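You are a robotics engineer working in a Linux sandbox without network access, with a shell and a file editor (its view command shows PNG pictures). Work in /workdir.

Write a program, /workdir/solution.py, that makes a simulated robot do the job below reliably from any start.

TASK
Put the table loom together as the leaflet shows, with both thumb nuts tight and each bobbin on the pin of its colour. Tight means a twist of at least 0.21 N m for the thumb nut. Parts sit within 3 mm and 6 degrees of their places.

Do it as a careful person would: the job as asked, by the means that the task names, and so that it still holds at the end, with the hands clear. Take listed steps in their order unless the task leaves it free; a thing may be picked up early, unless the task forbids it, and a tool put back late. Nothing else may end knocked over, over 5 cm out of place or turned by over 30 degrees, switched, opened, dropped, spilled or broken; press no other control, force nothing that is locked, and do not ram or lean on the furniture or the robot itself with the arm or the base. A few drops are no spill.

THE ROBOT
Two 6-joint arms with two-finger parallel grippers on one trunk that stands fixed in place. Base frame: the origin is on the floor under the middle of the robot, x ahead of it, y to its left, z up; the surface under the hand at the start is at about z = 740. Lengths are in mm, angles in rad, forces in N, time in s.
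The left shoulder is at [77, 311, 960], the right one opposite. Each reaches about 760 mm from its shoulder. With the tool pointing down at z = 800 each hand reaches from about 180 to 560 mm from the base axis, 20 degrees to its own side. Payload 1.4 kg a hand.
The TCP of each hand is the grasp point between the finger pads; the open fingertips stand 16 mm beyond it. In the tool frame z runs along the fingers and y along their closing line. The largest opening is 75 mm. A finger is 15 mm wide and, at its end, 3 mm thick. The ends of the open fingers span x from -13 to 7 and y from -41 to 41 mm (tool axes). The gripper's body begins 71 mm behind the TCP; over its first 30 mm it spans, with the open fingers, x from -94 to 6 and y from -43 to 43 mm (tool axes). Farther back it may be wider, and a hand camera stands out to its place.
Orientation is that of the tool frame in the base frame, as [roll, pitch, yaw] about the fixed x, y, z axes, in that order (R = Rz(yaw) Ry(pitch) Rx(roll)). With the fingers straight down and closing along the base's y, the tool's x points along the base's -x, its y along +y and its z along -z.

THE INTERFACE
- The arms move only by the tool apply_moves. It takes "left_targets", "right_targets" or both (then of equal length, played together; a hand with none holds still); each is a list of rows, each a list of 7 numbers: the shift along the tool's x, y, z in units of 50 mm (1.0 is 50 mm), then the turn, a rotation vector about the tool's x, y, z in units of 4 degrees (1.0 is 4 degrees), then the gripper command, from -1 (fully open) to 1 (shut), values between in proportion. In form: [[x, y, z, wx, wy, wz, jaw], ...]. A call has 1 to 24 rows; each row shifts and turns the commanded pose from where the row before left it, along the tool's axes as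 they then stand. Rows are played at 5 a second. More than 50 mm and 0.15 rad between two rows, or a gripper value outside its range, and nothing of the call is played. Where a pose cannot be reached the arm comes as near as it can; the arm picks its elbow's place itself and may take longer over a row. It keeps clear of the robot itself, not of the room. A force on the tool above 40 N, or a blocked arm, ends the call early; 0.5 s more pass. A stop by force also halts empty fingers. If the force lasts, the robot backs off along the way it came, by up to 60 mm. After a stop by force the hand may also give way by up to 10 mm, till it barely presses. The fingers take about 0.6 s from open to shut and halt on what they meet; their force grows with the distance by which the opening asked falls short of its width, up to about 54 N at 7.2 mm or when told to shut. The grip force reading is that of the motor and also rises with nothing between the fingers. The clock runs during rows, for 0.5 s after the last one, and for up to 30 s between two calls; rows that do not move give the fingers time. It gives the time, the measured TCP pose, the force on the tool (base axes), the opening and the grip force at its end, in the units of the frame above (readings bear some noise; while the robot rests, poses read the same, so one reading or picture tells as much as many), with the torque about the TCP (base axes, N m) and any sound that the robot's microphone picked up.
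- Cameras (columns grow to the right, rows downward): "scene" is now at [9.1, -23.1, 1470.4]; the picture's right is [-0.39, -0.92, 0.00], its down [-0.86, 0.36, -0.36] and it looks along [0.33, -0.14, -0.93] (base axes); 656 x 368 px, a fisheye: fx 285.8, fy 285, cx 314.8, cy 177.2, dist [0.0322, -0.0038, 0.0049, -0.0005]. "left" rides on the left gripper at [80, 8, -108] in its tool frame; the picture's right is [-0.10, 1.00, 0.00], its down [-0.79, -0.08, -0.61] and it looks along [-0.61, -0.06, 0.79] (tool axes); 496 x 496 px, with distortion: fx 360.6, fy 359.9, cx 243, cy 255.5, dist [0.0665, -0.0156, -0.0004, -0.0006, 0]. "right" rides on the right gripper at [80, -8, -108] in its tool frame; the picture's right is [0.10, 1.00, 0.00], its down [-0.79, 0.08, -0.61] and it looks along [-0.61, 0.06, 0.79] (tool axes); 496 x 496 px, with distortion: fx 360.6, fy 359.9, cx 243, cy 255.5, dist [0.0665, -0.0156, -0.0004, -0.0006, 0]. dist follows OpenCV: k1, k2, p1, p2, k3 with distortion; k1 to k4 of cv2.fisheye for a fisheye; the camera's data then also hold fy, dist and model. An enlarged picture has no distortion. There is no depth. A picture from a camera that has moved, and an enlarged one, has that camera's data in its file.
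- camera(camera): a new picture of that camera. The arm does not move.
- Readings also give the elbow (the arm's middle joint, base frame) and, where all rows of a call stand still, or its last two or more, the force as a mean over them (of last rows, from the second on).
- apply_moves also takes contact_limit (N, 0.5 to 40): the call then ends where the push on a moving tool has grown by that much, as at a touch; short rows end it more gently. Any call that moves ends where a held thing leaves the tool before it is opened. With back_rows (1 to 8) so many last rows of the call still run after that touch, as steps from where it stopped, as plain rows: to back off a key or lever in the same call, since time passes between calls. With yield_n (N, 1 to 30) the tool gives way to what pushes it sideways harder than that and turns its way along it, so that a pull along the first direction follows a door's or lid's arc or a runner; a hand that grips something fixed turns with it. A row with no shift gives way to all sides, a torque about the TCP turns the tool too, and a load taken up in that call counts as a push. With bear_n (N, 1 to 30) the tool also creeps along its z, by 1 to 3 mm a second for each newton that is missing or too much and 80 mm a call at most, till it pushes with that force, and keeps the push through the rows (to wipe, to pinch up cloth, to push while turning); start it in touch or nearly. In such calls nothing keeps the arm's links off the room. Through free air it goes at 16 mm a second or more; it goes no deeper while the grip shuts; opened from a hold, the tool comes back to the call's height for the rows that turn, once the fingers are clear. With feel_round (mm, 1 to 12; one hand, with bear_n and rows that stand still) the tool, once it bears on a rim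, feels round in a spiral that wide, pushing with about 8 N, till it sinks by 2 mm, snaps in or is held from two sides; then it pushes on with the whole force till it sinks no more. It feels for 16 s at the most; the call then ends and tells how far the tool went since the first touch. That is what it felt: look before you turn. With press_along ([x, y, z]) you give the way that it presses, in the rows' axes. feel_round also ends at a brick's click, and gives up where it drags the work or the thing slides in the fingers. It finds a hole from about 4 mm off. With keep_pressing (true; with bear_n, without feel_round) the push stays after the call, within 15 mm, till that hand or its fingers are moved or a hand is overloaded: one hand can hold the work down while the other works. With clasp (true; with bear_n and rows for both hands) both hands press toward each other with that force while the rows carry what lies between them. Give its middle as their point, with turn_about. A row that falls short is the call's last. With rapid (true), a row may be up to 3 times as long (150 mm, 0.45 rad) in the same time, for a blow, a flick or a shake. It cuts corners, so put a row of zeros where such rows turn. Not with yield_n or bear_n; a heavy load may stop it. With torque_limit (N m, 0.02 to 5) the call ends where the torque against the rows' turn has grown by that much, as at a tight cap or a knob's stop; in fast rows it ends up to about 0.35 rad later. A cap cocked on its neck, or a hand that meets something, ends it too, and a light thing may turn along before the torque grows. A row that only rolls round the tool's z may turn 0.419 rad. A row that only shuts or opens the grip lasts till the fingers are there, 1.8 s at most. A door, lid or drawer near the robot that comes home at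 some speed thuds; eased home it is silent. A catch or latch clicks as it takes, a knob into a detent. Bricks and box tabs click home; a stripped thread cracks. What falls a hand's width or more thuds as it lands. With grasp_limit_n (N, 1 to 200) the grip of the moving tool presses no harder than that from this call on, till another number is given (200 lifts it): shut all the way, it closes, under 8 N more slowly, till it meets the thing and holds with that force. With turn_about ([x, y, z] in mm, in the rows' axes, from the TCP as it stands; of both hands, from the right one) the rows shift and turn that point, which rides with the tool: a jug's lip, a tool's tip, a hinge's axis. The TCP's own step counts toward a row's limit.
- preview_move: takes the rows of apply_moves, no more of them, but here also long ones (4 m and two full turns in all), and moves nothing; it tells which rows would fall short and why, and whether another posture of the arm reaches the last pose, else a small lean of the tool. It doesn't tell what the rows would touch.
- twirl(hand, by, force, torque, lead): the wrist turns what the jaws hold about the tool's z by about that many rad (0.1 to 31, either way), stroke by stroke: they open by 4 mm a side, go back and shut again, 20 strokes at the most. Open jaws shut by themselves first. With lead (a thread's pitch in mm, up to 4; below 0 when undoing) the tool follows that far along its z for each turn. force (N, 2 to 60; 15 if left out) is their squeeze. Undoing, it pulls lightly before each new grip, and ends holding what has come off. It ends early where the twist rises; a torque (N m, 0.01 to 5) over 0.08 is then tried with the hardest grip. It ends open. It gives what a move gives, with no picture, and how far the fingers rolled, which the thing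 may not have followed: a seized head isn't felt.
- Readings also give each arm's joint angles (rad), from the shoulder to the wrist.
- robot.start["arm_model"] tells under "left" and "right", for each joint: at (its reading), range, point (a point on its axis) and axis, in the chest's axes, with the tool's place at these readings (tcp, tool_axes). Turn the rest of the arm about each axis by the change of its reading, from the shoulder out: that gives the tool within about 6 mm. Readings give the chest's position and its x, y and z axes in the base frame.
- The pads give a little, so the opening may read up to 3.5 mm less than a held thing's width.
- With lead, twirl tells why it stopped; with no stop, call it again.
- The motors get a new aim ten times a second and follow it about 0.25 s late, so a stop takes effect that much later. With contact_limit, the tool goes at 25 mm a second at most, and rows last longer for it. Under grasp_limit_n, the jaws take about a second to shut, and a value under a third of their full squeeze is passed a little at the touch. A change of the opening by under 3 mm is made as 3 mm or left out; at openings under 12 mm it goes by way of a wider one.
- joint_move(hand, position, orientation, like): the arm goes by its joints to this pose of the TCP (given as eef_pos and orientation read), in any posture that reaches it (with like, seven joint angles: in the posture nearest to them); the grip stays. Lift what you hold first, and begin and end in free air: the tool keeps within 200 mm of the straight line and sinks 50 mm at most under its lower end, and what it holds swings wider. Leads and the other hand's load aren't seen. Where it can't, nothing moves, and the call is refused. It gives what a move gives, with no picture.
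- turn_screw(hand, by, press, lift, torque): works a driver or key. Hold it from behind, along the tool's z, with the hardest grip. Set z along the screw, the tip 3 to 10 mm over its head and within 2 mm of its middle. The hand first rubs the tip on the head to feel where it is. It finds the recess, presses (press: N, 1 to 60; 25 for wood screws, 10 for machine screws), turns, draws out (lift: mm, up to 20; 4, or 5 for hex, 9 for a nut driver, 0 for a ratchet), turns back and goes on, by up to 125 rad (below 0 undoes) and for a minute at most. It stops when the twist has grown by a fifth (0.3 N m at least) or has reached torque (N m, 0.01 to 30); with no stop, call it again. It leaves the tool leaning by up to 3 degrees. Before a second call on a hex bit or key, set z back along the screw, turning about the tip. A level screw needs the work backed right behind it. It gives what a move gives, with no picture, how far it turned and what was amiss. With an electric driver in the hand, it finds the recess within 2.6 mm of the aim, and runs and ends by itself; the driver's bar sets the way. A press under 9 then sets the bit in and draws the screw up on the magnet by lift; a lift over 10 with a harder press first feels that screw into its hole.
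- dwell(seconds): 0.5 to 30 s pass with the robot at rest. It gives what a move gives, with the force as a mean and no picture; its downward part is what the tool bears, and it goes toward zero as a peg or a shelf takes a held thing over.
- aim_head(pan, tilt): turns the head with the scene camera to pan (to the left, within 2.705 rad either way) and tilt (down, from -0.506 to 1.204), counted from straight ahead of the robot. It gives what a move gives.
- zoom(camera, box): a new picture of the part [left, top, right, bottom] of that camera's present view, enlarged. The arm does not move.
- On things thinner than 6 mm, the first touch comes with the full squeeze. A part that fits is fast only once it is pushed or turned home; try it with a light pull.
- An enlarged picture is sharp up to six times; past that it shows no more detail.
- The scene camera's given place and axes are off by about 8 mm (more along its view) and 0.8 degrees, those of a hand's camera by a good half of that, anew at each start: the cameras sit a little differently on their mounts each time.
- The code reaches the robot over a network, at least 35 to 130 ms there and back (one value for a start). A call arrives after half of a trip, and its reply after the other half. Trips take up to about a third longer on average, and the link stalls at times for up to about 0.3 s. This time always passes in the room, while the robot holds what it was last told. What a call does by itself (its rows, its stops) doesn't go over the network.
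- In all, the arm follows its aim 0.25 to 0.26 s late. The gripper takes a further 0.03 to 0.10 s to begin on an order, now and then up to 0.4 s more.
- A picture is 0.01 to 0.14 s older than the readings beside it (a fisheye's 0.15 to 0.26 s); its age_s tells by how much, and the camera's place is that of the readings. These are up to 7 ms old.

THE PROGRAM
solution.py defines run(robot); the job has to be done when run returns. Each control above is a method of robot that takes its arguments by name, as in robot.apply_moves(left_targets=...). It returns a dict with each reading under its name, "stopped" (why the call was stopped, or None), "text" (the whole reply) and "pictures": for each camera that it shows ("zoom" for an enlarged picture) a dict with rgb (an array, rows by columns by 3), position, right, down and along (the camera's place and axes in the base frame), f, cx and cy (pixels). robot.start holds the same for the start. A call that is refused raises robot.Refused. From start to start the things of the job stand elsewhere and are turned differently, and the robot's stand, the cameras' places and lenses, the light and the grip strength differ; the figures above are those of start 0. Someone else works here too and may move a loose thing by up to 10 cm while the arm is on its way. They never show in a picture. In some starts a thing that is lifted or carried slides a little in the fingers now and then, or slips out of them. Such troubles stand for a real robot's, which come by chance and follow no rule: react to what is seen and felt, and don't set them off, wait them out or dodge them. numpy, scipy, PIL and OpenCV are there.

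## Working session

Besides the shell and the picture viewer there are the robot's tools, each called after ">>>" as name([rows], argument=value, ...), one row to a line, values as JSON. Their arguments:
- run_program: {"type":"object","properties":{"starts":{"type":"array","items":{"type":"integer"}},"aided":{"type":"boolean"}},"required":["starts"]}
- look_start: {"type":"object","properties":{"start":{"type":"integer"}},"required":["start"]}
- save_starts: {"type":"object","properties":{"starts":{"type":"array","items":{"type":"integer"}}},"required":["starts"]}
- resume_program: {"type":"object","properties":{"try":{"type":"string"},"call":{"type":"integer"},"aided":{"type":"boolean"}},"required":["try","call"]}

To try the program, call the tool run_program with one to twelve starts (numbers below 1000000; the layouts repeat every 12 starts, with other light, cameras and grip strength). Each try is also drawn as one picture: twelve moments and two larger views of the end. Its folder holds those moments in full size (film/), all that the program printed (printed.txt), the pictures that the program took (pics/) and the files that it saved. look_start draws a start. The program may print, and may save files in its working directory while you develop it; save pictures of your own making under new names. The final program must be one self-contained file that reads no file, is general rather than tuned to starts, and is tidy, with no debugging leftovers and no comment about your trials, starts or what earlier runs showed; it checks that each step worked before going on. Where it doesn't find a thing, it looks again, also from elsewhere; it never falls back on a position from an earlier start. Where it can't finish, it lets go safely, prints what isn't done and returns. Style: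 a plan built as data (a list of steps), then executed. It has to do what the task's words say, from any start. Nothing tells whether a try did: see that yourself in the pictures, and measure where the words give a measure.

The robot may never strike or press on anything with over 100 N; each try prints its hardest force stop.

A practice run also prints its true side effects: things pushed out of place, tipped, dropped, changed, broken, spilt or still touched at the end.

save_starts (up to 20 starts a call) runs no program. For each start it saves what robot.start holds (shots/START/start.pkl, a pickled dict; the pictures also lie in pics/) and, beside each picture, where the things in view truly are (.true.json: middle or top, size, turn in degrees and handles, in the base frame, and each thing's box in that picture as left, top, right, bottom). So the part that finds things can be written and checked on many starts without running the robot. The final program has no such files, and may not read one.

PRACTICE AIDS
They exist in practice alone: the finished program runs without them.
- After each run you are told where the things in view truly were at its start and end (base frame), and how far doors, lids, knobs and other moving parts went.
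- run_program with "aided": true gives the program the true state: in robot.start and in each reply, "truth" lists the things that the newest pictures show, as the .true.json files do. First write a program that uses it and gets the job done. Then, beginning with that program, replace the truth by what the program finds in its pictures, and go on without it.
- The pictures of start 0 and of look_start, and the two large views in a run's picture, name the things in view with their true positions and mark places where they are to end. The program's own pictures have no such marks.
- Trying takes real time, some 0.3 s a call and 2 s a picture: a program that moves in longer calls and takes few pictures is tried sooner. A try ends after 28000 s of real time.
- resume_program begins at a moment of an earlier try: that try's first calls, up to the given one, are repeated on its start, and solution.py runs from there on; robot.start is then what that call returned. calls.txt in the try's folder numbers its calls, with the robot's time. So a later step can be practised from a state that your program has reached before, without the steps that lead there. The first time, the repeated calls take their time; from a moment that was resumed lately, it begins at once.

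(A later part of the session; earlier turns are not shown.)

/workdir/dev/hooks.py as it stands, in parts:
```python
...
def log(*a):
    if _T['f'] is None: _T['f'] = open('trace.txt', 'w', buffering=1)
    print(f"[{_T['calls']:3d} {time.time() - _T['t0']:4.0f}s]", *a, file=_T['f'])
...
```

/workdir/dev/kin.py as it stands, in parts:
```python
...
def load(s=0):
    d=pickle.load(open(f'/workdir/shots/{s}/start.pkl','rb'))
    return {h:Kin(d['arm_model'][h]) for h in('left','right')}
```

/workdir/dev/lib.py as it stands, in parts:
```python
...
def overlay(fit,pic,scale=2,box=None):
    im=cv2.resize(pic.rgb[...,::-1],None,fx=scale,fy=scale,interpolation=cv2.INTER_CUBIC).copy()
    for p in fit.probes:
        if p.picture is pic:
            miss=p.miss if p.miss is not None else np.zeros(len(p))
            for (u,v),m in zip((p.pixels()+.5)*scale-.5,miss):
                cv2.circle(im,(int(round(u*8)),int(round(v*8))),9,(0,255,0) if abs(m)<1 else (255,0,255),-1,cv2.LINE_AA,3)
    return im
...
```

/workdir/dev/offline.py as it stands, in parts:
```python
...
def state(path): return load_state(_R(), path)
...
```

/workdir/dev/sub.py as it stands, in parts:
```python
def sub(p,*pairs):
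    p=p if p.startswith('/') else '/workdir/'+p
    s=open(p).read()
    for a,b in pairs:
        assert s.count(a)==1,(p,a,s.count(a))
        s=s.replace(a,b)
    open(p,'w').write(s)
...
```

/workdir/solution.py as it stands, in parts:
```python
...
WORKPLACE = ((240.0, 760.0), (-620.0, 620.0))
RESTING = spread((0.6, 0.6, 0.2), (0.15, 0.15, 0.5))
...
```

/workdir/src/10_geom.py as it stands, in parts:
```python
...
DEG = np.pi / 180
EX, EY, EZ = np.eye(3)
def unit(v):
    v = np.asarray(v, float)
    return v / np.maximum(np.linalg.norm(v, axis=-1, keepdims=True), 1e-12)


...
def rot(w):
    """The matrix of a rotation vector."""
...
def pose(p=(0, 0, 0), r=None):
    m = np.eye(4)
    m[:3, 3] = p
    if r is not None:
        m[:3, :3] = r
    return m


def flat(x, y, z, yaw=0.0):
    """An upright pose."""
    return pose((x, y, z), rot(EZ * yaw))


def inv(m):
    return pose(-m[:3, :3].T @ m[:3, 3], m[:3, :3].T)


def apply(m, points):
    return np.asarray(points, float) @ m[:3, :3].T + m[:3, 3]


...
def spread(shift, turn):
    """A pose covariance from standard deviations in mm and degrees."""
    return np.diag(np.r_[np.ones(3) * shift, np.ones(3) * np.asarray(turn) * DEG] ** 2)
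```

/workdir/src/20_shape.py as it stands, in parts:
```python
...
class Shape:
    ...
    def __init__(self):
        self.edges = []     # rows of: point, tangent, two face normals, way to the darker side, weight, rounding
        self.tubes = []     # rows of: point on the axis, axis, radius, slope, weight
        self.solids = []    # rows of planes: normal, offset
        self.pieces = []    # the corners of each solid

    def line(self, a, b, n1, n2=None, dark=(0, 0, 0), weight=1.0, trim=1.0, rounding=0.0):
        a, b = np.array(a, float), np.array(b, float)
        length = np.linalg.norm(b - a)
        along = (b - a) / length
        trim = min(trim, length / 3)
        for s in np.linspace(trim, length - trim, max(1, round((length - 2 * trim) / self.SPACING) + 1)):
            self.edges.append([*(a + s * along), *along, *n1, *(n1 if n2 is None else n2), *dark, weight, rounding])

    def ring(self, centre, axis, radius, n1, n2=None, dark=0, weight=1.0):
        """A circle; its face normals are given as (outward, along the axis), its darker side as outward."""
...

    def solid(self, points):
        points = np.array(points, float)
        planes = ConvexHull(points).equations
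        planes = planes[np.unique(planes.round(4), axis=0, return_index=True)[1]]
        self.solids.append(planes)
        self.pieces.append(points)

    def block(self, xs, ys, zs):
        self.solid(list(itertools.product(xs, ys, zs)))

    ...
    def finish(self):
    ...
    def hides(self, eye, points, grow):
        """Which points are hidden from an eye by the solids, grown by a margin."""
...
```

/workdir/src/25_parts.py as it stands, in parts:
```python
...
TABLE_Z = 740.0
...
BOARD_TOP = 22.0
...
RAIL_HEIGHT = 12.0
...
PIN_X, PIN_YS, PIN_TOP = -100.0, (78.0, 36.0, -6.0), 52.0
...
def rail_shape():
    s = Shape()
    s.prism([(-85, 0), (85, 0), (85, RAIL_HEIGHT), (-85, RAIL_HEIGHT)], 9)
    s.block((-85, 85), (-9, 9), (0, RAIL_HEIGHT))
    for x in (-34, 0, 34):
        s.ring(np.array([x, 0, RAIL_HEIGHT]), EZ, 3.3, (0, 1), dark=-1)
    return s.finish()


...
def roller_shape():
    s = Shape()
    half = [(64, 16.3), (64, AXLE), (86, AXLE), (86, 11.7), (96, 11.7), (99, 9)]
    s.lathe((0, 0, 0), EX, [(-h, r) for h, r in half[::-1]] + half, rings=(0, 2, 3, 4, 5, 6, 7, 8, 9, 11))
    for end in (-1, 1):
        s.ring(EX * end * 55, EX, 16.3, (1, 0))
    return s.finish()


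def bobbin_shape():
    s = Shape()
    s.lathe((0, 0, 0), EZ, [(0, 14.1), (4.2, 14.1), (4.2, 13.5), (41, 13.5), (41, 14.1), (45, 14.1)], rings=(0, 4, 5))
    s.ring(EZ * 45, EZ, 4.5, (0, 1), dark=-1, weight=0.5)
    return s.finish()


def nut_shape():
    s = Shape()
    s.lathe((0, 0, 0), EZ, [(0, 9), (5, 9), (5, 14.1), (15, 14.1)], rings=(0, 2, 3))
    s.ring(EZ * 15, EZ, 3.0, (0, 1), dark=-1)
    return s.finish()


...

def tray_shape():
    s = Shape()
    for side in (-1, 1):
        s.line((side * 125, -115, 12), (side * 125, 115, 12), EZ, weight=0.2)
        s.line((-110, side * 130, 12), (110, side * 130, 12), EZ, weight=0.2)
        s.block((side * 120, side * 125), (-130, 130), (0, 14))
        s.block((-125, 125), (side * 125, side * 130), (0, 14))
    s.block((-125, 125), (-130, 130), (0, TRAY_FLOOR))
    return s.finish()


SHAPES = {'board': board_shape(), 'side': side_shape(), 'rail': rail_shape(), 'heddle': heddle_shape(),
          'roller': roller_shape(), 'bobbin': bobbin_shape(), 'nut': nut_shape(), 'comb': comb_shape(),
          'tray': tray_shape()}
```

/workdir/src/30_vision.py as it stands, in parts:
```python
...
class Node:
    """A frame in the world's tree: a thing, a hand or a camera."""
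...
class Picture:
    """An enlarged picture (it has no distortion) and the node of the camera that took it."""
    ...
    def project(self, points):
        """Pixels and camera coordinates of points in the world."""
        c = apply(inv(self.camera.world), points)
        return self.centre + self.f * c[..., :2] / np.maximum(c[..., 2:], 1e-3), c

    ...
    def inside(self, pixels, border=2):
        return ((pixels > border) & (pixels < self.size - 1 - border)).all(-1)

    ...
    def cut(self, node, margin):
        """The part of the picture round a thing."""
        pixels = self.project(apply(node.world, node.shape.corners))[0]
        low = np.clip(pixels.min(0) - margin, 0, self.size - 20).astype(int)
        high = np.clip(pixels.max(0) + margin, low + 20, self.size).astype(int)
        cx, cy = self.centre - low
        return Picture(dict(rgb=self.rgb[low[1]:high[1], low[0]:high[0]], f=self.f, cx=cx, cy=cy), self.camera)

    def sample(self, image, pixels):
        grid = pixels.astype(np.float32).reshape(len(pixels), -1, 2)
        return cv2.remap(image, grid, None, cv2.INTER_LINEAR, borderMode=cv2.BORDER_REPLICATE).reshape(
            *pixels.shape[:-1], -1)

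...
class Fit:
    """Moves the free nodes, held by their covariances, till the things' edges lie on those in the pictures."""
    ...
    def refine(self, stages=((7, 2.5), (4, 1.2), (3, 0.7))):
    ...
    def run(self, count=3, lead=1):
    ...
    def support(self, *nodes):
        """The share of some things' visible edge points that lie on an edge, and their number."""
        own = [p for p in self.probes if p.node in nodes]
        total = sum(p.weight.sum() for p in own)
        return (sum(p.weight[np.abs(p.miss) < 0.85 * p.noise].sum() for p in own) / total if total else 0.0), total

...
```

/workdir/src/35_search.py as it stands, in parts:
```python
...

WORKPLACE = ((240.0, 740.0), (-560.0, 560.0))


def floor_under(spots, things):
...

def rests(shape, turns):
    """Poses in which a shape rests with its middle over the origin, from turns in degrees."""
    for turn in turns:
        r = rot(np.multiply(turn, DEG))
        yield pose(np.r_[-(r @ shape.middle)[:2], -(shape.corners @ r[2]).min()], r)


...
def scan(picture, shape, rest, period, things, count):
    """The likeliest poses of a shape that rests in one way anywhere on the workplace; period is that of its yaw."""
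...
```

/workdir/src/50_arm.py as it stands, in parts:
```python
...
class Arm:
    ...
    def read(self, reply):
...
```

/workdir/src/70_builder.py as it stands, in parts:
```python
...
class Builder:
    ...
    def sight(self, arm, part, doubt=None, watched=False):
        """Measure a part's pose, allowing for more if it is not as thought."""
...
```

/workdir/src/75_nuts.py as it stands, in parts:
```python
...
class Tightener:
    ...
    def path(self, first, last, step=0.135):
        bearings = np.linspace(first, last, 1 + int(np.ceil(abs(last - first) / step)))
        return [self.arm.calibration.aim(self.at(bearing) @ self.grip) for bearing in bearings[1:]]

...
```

View /tmp/m.png

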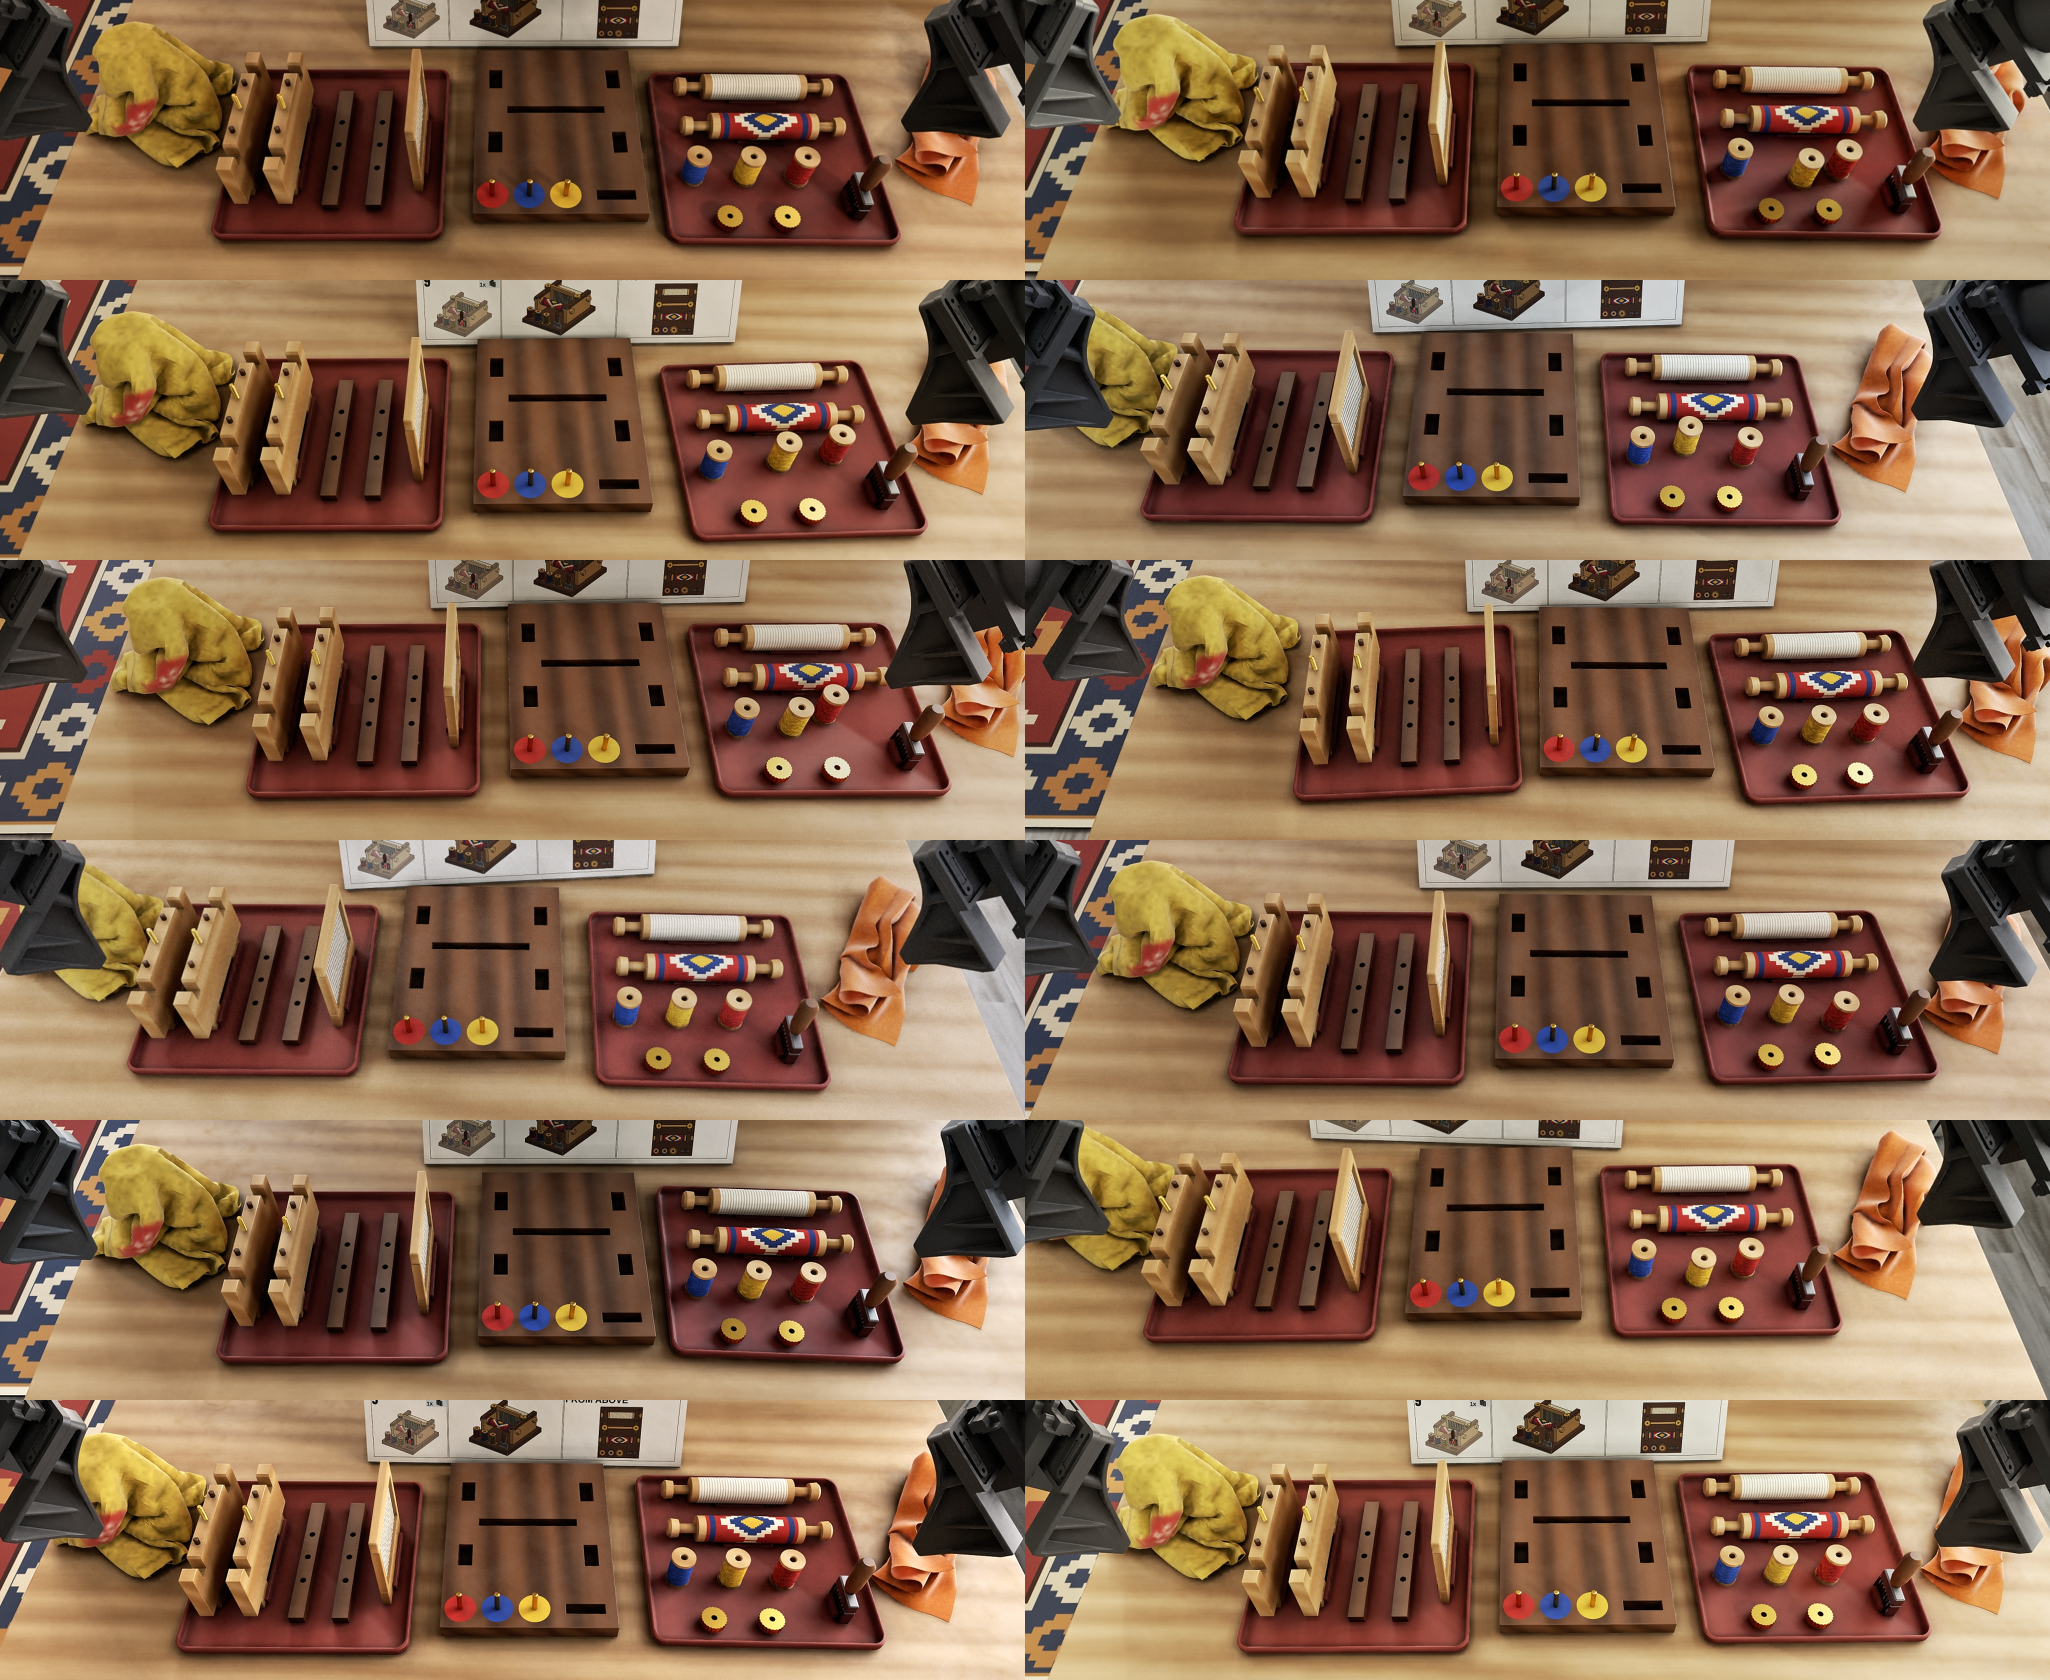

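```bash
cd /workdir && cat dev/sub.py && python3 - <<'E'
import sys; sys.path.insert(0,'dev')
from sub import *
sub('src/20_shape.py',
("""        self.pieces = []    # the corners of each solid
""","""        self.pieces = []    # the corners of each solid
        self.paint = []     # points that show its colour
"""),
("""    def solid(self, points):""","""    def band(self, axis, heights, radius):
        \"\"\"Circles of points that show the colour.\"\"\"
        out = unit(np.cross(axis, EY)) * radius
        self.paint += [h * axis + rot(axis * a) @ out for h in heights for a in np.arange(16) * np.pi / 8]

    def solid(self, points):"""))
sub('src/25_parts.py',
("""    for x in (-34, 0, 34):
        s.ring(np.array([x, 0, RAIL_HEIGHT]), EZ, 3.3, (0, 1), dark=-1)
""","""    for x, (z, facing) in itertools.product((-34, 0, 34), ((0, -1), (RAIL_HEIGHT, 1))):
        s.ring(np.array([x, 0, z]), EZ, 3.3, (0, facing), dark=-1)
"""),
("""        s.ring(EX * end * 55, EX, 16.3, (1, 0))
""","""        s.ring(EX * end * 55, EX, 16.3, (1, 0))
    s.band(EX, (-41, -37, -33, 33, 37, 41), 16.3)
"""),
("""    s.ring(EZ * 45, EZ, 4.5, (0, 1), dark=-1, weight=0.5)
""","""    for z, facing in ((0, -1), (45, 1)):
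        s.ring(EZ * z, EZ, 4.5, (0, facing), dark=-1, weight=0.5)
    s.band(EZ, (12, 19, 26, 33), 13.5)
"""),
("""    s.ring(EZ * 15, EZ, 3.0, (0, 1), dark=-1)
""","""    for z, facing in ((0, -1), (15, 1)):
        s.ring(EZ * z, EZ, 3.0, (0, facing), dark=-1)
"""),
("""        s.line((side * 125, -115, 12), (side * 125, 115, 12), EZ, weight=0.2)
        s.line((-110, side * 130, 12), (110, side * 130, 12), EZ, weight=0.2)
""",""))
E
cat > /tmp/d2.py <<'E'
exec(open('/workdir/dev/offline.py').read())
def pano(k,run='023'):
    f=glob.glob(f'/workdir/runs/{run}_start{k}/pano_*.png')[0]; d=pickle.load(open(f[:-3]+'pkl','rb')); d['rgb']=cv2.imread(f)[...,::-1].copy()
    return Picture(d,Node('head',d['cam'],cov=spread(8,.8)))
def find_trays(picture):
    step = 2.5
    xs, ys = (np.arange(low - 60, high + 60, step) for low, high in WORKPLACE)
    spots = np.stack(np.meshgrid(xs, ys, [TABLE_Z + 8]), -1)[:, :, 0]
    redness = picture.sample(picture.tone, picture.project(spots)[0]) @ (1, -2, 1)
    red = np.float32(redness > 0.25)
    cv2.imwrite(f'/tmp/red{k}.png',np.uint8(np.clip(redness*200+100,0,255)).T[::-1,::-1])
    yaws = np.arange(-45, 45) * DEG
    half = SHAPES['tray'].high[:2]
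    cells = np.stack(np.meshgrid(*[np.arange(-76, 77) * step] * 2), -1)
    scores = []
    for yaw in yaws:
        out = (np.abs(cells @ rot(EZ * yaw)[:2, :2]) - half).max(-1)
        kernel = np.where(out < 0, 1 + 2 * (out > -8), -3.0 * (out < 8))
        scores.append(cv2.filter2D(red, -1, kernel / kernel.clip(0).sum(), borderType=cv2.BORDER_CONSTANT))
    scores = np.array(scores); found = []
    for _ in range(2):
        i, v, u = np.unravel_index(scores.argmax(), scores.shape)
        found.append((xs[u], ys[v], yaws[i]/DEG, scores.max()))
        scores[:, np.linalg.norm(spots - spots[v, u], axis=-1) < 240] = 0
    return found
for k in map(int,sys.argv[1:]):
    pic=pano(k); t=time.time(); f=find_trays(pic)
    tr=[(t_['centre'][:2],t_['yaw']+90) for t_ in pickle.load(open(f'/workdir/runs/023_start{k}/truth.pkl','rb')) if 'tray' in t_['name']]
    print(k,round(time.time()-t,1),np.array(f).round(2).tolist(),tr)
E
python3 /tmp/d2.py 12 13 14 15 16 17 18 19 20 21 22 23
```

```text
def sub(p,*pairs):
    p=p if p.startswith('/') else '/workdir/'+p
    s=open(p).read()
    for a,b in pairs:
        assert s.count(a)==1,(p,a,s.count(a))
        s=s.replace(a,b)
    open(p,'w').write(s)
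def between(p,a,b,new):
    """replace from the start of a up to (not including) b"""
    p=p if p.startswith('/') else '/workdir/'+p
    s=open(p).read(); assert s.count(a)==1,(a,s.count(a)); i=s.index(a); j=len(s) if b is None else s.index(b,i+len(a))
    open(p,'w').write(s[:i]+new+s[j:])
12 0.6 [[550.0, -317.5, -1.0, 0.68], [557.5, 197.5, -1.0, 0.56]] [([554.0, -322.0], -1.0), ([560.0, 195.0], 0.0)]
13 0.6 [[557.5, -337.5, -1.0, 0.64], [565.0, 200.0, 1.0, 0.51]] [([554.0, -340.0], -1.0), ([560.0, 195.0], 0.0)]
14 0.5 [[535.0, -337.5, 2.0, 0.65], [542.5, 197.5, -1.0, 0.57]] [([550.0, -337.0], 2.0), ([560.0, 195.0], 0.0)]
15 0.6 [[550.0, -222.5, -1.0, 0.69], [555.0, 305.0, -1.0, 0.52]] [([560.0, 295.0], 0.0), ([560.0, -235.0], 0.0)]
16 0.6 [[560.0, -372.5, 1.0, 0.63], [560.0, 157.5, 1.0, 0.56]] [([556.0, -381.0], 0.0), ([560.0, 145.0], 0.0)]
17 0.6 [[555.0, -367.5, 2.0, 0.69], [560.0, 142.5, 3.0, 0.63]] [([553.0, -378.0], 3.0), ([555.0, 138.0], 4.0)]
18 0.5 [[545.0, -240.0, -2.0, 0.65], [562.5, 292.5, -1.0, 0.5]] [([560.0, 295.0], 0.0), ([550.0, -235.0], -1.0)]
19 0.6 [[555.0, -330.0, 2.0, 0.69], [550.0, 202.5, -1.0, 0.54]] [([567.0, -337.0], 2.0), ([560.0, 195.0], 0.0)]
20 0.5 [[557.5, -327.5, -2.0, 0.66], [552.5, 192.5, -1.0, 0.54]] [([566.0, -324.0], -2.0), ([560.0, 195.0], 0.0)]
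21 0.5 [[587.5, -227.5, 1.0, 0.64], [580.0, 307.5, 1.0, 0.49]] [([560.0, 295.0], 0.0), ([560.0, -235.0], 0.0)]
22 0.5 [[545.0, -300.0, -1.0, 0.7], [540.0, 235.0, -1.0, 0.57]] [([571.0, -290.0], -1.0), ([560.0, 245.0], 0.0)]
23 0.5 [[552.5, -325.0, 1.0, 0.7], [540.0, 197.5, 1.0, 0.6]] [([570.0, -331.0], 0.0), ([560.0, 195.0], 0.0)]
```

```bash
cd /workdir && python3 - <<'E'
import sys; sys.path.insert(0,'dev')
from sub import *
sub('src/35_search.py',
("""WORKPLACE = ((240.0, 740.0), (-560.0, 560.0))
""","""WORKPLACE = ((240.0, 740.0), (-560.0, 560.0))
COLOURS = {'red': (170, 35, 35), 'yellow': (215, 165, 40), 'blue': (35, 60, 140), 'white': (220, 210, 190)}
"""),
("""def rests(shape, turns):
    \"\"\"Poses in which a shape rests with its middle over the origin, from turns in degrees.\"\"\"
    for turn in turns:
        r = rot(np.multiply(turn, DEG))
        yield pose(np.r_[-(r @ shape.middle)[:2], -(shape.corners @ r[2]).min()], r)
""","""def resting(shape, roll):
    \"\"\"The pose in which a shape, rolled about its x by some degrees, lies on a floor with its middle over the origin.\"\"\"
    r = rot(EX * roll * DEG)
    return pose(np.r_[-(r @ shape.middle)[:2], -(shape.corners @ r[2]).min()], r)


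def colour_of(picture, thing, blockers):
    \"\"\"The name of the colour that most of a thing's painted points show; None if too few are in sight.\"\"\"
    points = apply(thing.world, thing.shape.paint)
    for other in blockers:
        back = inv(other.world)
        points = points[~other.shape.hides(apply(back, picture.camera.at), apply(back, points), other.margin - 0.3)]
    pixels = picture.project(points)[0]
    pixels = pixels[picture.inside(pixels)]
    if len(pixels) < 4:
        return None
    misses = np.log(picture.sample(picture.rgb, pixels) + 15.0)[:, None] - np.log(np.add(list(COLOURS.values()), 15))
    return list(COLOURS)[np.bincount(misses.std(2).argmin(1)).argmax()]


def find_trays(picture):
    \"\"\"The poses of the two dark red trays.\"\"\"
    step, half = 2.5, SHAPES['tray'].high[:2]
    xs, ys = (np.arange(low - 60, high + 60, step) for low, high in WORKPLACE)
    spots = np.stack(np.meshgrid(xs, ys, [TABLE_Z + 8]), -1)[:, :, 0]
    red = np.float32(picture.sample(picture.tone, picture.project(spots)[0]) @ (1, -2, 1) > 0.25)
    cells = np.stack(np.meshgrid(*[np.arange(-76, 77) * step] * 2), -1)
    yaws, scores, found = np.arange(-45, 45) * DEG, [], []
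    for yaw in yaws:
        outside = (np.abs(cells @ rot(EZ * yaw)[:2, :2]) - half).max(-1)
        kernel = np.where(outside < 0, 1 + 2 * (outside > -8), -3.0 * (outside < 8))
        scores.append(cv2.filter2D(red, -1, kernel / kernel.clip(0).sum(), borderType=cv2.BORDER_CONSTANT))
    scores = np.array(scores)
    while len(found) < 2 and scores.max() > 0.25:
        i, v, u = np.unravel_index(scores.argmax(), scores.shape)
        found.append(flat(xs[u], ys[v], TABLE_Z, yaws[i]))
        scores[:, np.linalg.norm(spots - spots[v, u], axis=-1) < 240] = 0
    return found
"""))
sub('src/25_parts.py',
("""def tray_shape():""","""def disc_shape():
    s = Shape()
    s.block((-1, 1), (-1, 1), (-2, -1))
    s.band(EZ, (0.5,), 12)
    return s.finish()


def tray_shape():"""),
("""          'tray': tray_shape()}""","""          'disc': disc_shape(), 'tray': tray_shape()}"""))
E
cat > /tmp/d.py <<'E'
exec(open('/workdir/dev/offline.py').read())
def pano(k,run='023'):
    f=glob.glob(f'/workdir/runs/{run}_start{k}/pano_*.png')[0]; d=pickle.load(open(f[:-3]+'pkl','rb')); d['rgb']=cv2.imread(f)[...,::-1].copy()
    return Picture(d,Node('head',d['cam'],cov=spread(8,.8)))
for k in map(int,sys.argv[1:]):
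    b=state(f'/workdir/runs/023_start{k}/state_16.pkl'); pic=pano(k); things=[]; body=[n for a in b.arms for n in a.body]; line=f'{k}'
    for name,n,period in (('board',1,2),('side',2,1),('heddle',1,1),('roller',2,1),('rail',2,1),('comb',1,1),('bobbin',3,0),('nut',2,0)):
        s=SHAPES[name]; t=time.time(); rest=resting(s,0)
        c=scan(pic,s,rest,period*np.pi,things,3 if name=='board' else 8); t1=time.time()-t; out=[]
        for m in c:
            node=Node(name,m,s,cov=spread((4,4,1),(.3,.3,3)) if name!='board' else spread((30,30,.1),(.02,.02,3))); cut=pic.cut(node,40)
            free=[node]+([pic.camera] if name=='board' else []); h=pic.camera.local
            f=Fit([cut],[node],free,things+body).run(count=2); out.append((f.support(node),node,pic.camera.local)); pic.camera.local=h
        got=[]; bad=0; line+=' '+name
        for sup,node,h in sorted(out,key=lambda o:-o[0][0]):
            if all(np.linalg.norm(node.at-g.at)>20 for g in got):
              if len(got)<n:
                got.append(node); line+=' %.2f'%sup[0]
                if name=='board': pic.camera.local=h
                if s.paint: line+=str(colour_of(pic,node,things+[node]))[0]
              else: bad=max(bad,sup[0])
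        line+=' (%.2f)'%bad
        things+=got
        if name=='board': things+=[Node('tray',m,SHAPES['tray'],cov=RESTING) for m in find_trays(pic)]
    f=Fit([pic],things,[pic.camera]+things,things+body); f.refine()
    tr=pickle.load(open(f'/workdir/runs/023_start{k}/truth.pkl','rb')); errs=[]
    for t in things:
        c=[np.array(x['centre'])-apply(t.world,t.shape.middle) for x in tr if t.name in x['name'] and t.name!='tray']
        if c: errs.append(min(c,key=np.linalg.norm))
    errs=np.array(errs); print(line,'| err',errs.mean(0).round(),errs.std(0).round(1),[colour_of(pic,Node('',flat(PIN_X,y,BOARD_TOP),SHAPES['disc'],things[0]),things)[0] for y in PIN_YS],flush=True)
    cv2.imwrite(f'/tmp/m{k}.png',overlay(f,pic,1)[:560,450:2350])
E
export OMP_NUM_THREADS=1; (python3 /tmp/d.py 12 13 14 15 16 17 > /tmp/o1 2>&1 &  python3 /tmp/d.py 18 19 20 21 22 23 > /tmp/o2 2>&1; wait); cat /tmp/o1 /tmp/o2
```

```text
12 board 0.94 (0.60) side 0.84 0.81 (0.51) heddle 0.69 (0.53) roller 0.93w 0.89r (0.57) rail 0.87 0.81 (0.64) comb 0.67 (0.47) bobbin 0.85y 0.82b 0.82r (0.49) nut 0.96 0.94 (0.54) | err [-0. -1.  0.] [0.8 0.7 0.3] ['r', 'b', 'y']
13 board 0.94 (0.51) side 0.83 0.72 (0.43) heddle 0.76 (0.43) roller 0.95w 0.90r (0.56) rail 0.99 0.85 (0.72) comb 0.77 (0.34) bobbin 0.91b 0.81r 0.79y (0.50) nut 1.00 0.96 (0.43) | err [-4. -2.  0.] [1.1 0.9 0.3] ['r', 'b', 'y']
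14 board 0.96 (0.54) side 0.81 0.80 (0.44) heddle 0.75 (0.54) roller 0.94w 0.83r (0.56) rail 0.87 0.82 (0.62) comb 0.79 (0.53) bobbin 0.88b 0.85r 0.84y (0.52) nut 0.96 0.94 (0.46) | err [ 8. -6. -0.] [0.5 0.2 0.2] ['r', 'b', 'y']
15 board 0.94 (0.54) side 0.83 0.73 (0.43) heddle 0.80 (0.49) roller 0.93w 0.85r (0.59) rail 0.83 0.77 (0.55) comb 0.75 (0.45) bobbin 0.90r 0.86b 0.81y (0.46) nut 0.96 0.92 (0.36) | err [ 3. -6. -0.] [0.5 0.5 0.2] ['r', 'b', 'y']
16 board 0.96 (0.55) side 0.86 0.85 (0.49) heddle 0.73 (0.53) roller 0.94w 0.84r (0.56) rail 0.94 0.81 (0.70) comb 0.89 (0.44) bobbin 0.87r 0.86y 0.83b (0.49) nut 1.00 0.98 (0.47) | err [  4. -12.   0.] [2.2 0.6 0.3] ['r', 'b', 'y']
17 board 0.96 (0.39) side 0.88 0.83 (0.58) heddle 0.96 (0.83) roller 0.93w 0.88r (0.59) rail 0.99 0.79 (0.78) comb 0.79 (0.43) bobbin 0.88r 0.84b 0.82y (0.51) nut 0.98 0.94 (0.43) | err [-11.  -0.   0.] [0.7 0.8 0.3] ['r', 'b', 'y']
18 board 0.93 (0.40) side 0.81 0.72 (0.44) heddle 0.81 (0.52) roller 0.92w 0.88r (0.58) rail 0.87 0.83 (0.64) comb 0.73 (0.49) bobbin 0.89r 0.81y 0.81b (0.49) nut 0.96 0.93 (0.37) | err [ 4.  4. -0.] [3.4 1.  0.4] ['r', 'b', 'y']
19 board 0.96 (0.58) side 0.81 0.76 (0.48) heddle 0.75 (0.54) roller 0.92w 0.90r (0.58) rail 0.96 0.81 (0.80) comb 0.83 (0.42) bobbin 0.90r 0.84y 0.83b (0.47) nut 0.98 0.94 (0.51) | err [ 2.  5. -0.] [1.3 0.5 0.2] ['r', 'b', 'y']
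20 board 0.95 (0.55) side 0.85 0.80 (0.49) heddle 0.81 (0.51) roller 0.95w 0.93r (0.62) rail 1.00 0.96 (0.56) comb 0.86 (0.39) bobbin 0.96r 0.88b 0.80y (0.52) nut 1.00 0.96 (0.41) | err [2. 1. 0.] [1.  0.6 0.4] ['r', 'b', 'y']
21 board 0.85 (0.38) side 0.79 0.68 (0.42) heddle 0.64 (0.55) roller 0.94w 0.90r (0.59) rail 0.81 0.77 (0.64) comb 0.81 (0.57) bobbin 0.86r 0.83y 0.82b (0.45) nut 0.96 0.92 (0.38) | err [-1. -8. -0.] [5.8 1.5 0.3] ['r', 'b', 'y']
22 board 0.95 (0.56) side 0.85 0.78 (0.45) heddle 0.69 (0.64) roller 0.94r 0.93w (0.61) rail 0.94 0.88 (0.69) comb 0.79 (0.52) bobbin 0.94r 0.89b 0.84y (0.48) nut 0.98 0.92 (0.38) | err [ 6.  9. -0.] [1.9 0.5 0.2] ['r', 'b', 'y']
23 board 0.95 (0.56) side 0.84 0.81 (0.47) heddle 0.77 (0.51) roller 0.94w 0.93r (0.54) rail 0.93 0.90 (0.65) comb 0.82 (0.44) bobbin 0.86r 0.84b 0.84y (0.50) nut 0.98 0.92 (0.46) | err [ 6.  1. -0.] [2.2 0.7 0.2] ['r', 'b', 'y']
```

```bash
cd /workdir && sed -e "s/else: bad=max(bad,sup\[0\])/else: bad=max(bad,sup[0]); (sup[0]>.6 and print('   false',name,np.round(sup,2),node.at.round(),round(heading(node.world)\/DEG),[g.at[:2].round() for g in got]))/" /tmp/d.py > /tmp/d3.py; export OMP_NUM_THREADS=1; (python3 /tmp/d3.py 13 17 > /tmp/o1 2>&1 &  python3 /tmp/d3.py 19 22 > /tmp/o2 2>&1; wait); grep false /tmp/o1 /tmp/o2
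```

```text
/tmp/o1:   false rail [  0.72 180.  ] [529. 195. 744.] 0 [array([563., 195.]), array([563., 146.])]
/tmp/o1:   false rail [  0.71 175.  ] [597. 196. 744.] 0 [array([563., 195.]), array([563., 146.])]
/tmp/o1:   false heddle [  0.83 122.  ] [598.  39. 743.] 4 [array([570.,  37.])]
/tmp/o1:   false heddle [  0.78 126.  ] [539.  36. 744.] 4 [array([570.,  37.])]
/tmp/o1:   false heddle [  0.68 120.  ] [620.  40. 744.] 4 [array([570.,  37.])]
/tmp/o1:   false rail [  0.78 128.  ] [536.  85. 744.] 4 [array([570.,  87.]), array([567., 137.])]
/tmp/o1:   false rail [  0.69 125.  ] [604.  89. 744.] 4 [array([570.,  87.]), array([567., 137.])]
/tmp/o2:   false rail [  0.8 128. ] [732. -59. 740.] 91 [array([556., 190.]), array([557., 140.])]
/tmp/o2:   false rail [  0.78 128.  ] [733. -77. 740.] 91 [array([556., 190.]), array([557., 140.])]
/tmp/o2:   false rail [  0.74 128.  ] [733. -91. 740.] 91 [array([556., 190.]), array([557., 140.])]
/tmp/o2:   false rail [  0.72 138.  ] [ 734. -127.  740.] 91 [array([556., 190.]), array([557., 140.])]
/tmp/o2:   false rail [  0.68 151.  ] [ 734. -151.  740.] 91 [array([556., 190.]), array([557., 140.])]
/tmp/o2:   false heddle [  0.64 208.8 ] [586. 145. 743.] -1 [array([555., 136.])]
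/tmp/o2:   false heddle [  0.63 209.1 ] [585. 144. 744.] 0 [array([555., 136.])]
/tmp/o2:   false roller [  0.61 215.  ] [ 659. -269.  760.] 88 [array([ 595., -300.]), array([ 657., -302.])]
/tmp/o2:   false rail [  0.69 182.  ] [523. 236. 744.] 0 [array([556., 235.]), array([556., 186.])]
/tmp/o2:   false rail [  0.68 176.  ] [590. 235. 744.] 0 [array([556., 235.]), array([556., 186.])]
/tmp/o2:   false rail [  0.62 173.  ] [590. 186. 744.] 0 [array([556., 235.]), array([556., 186.])]
/tmp/o2:   false rail [  0.62 181.  ] [522. 186. 744.] 0 [array([556., 235.]), array([556., 186.])]
```

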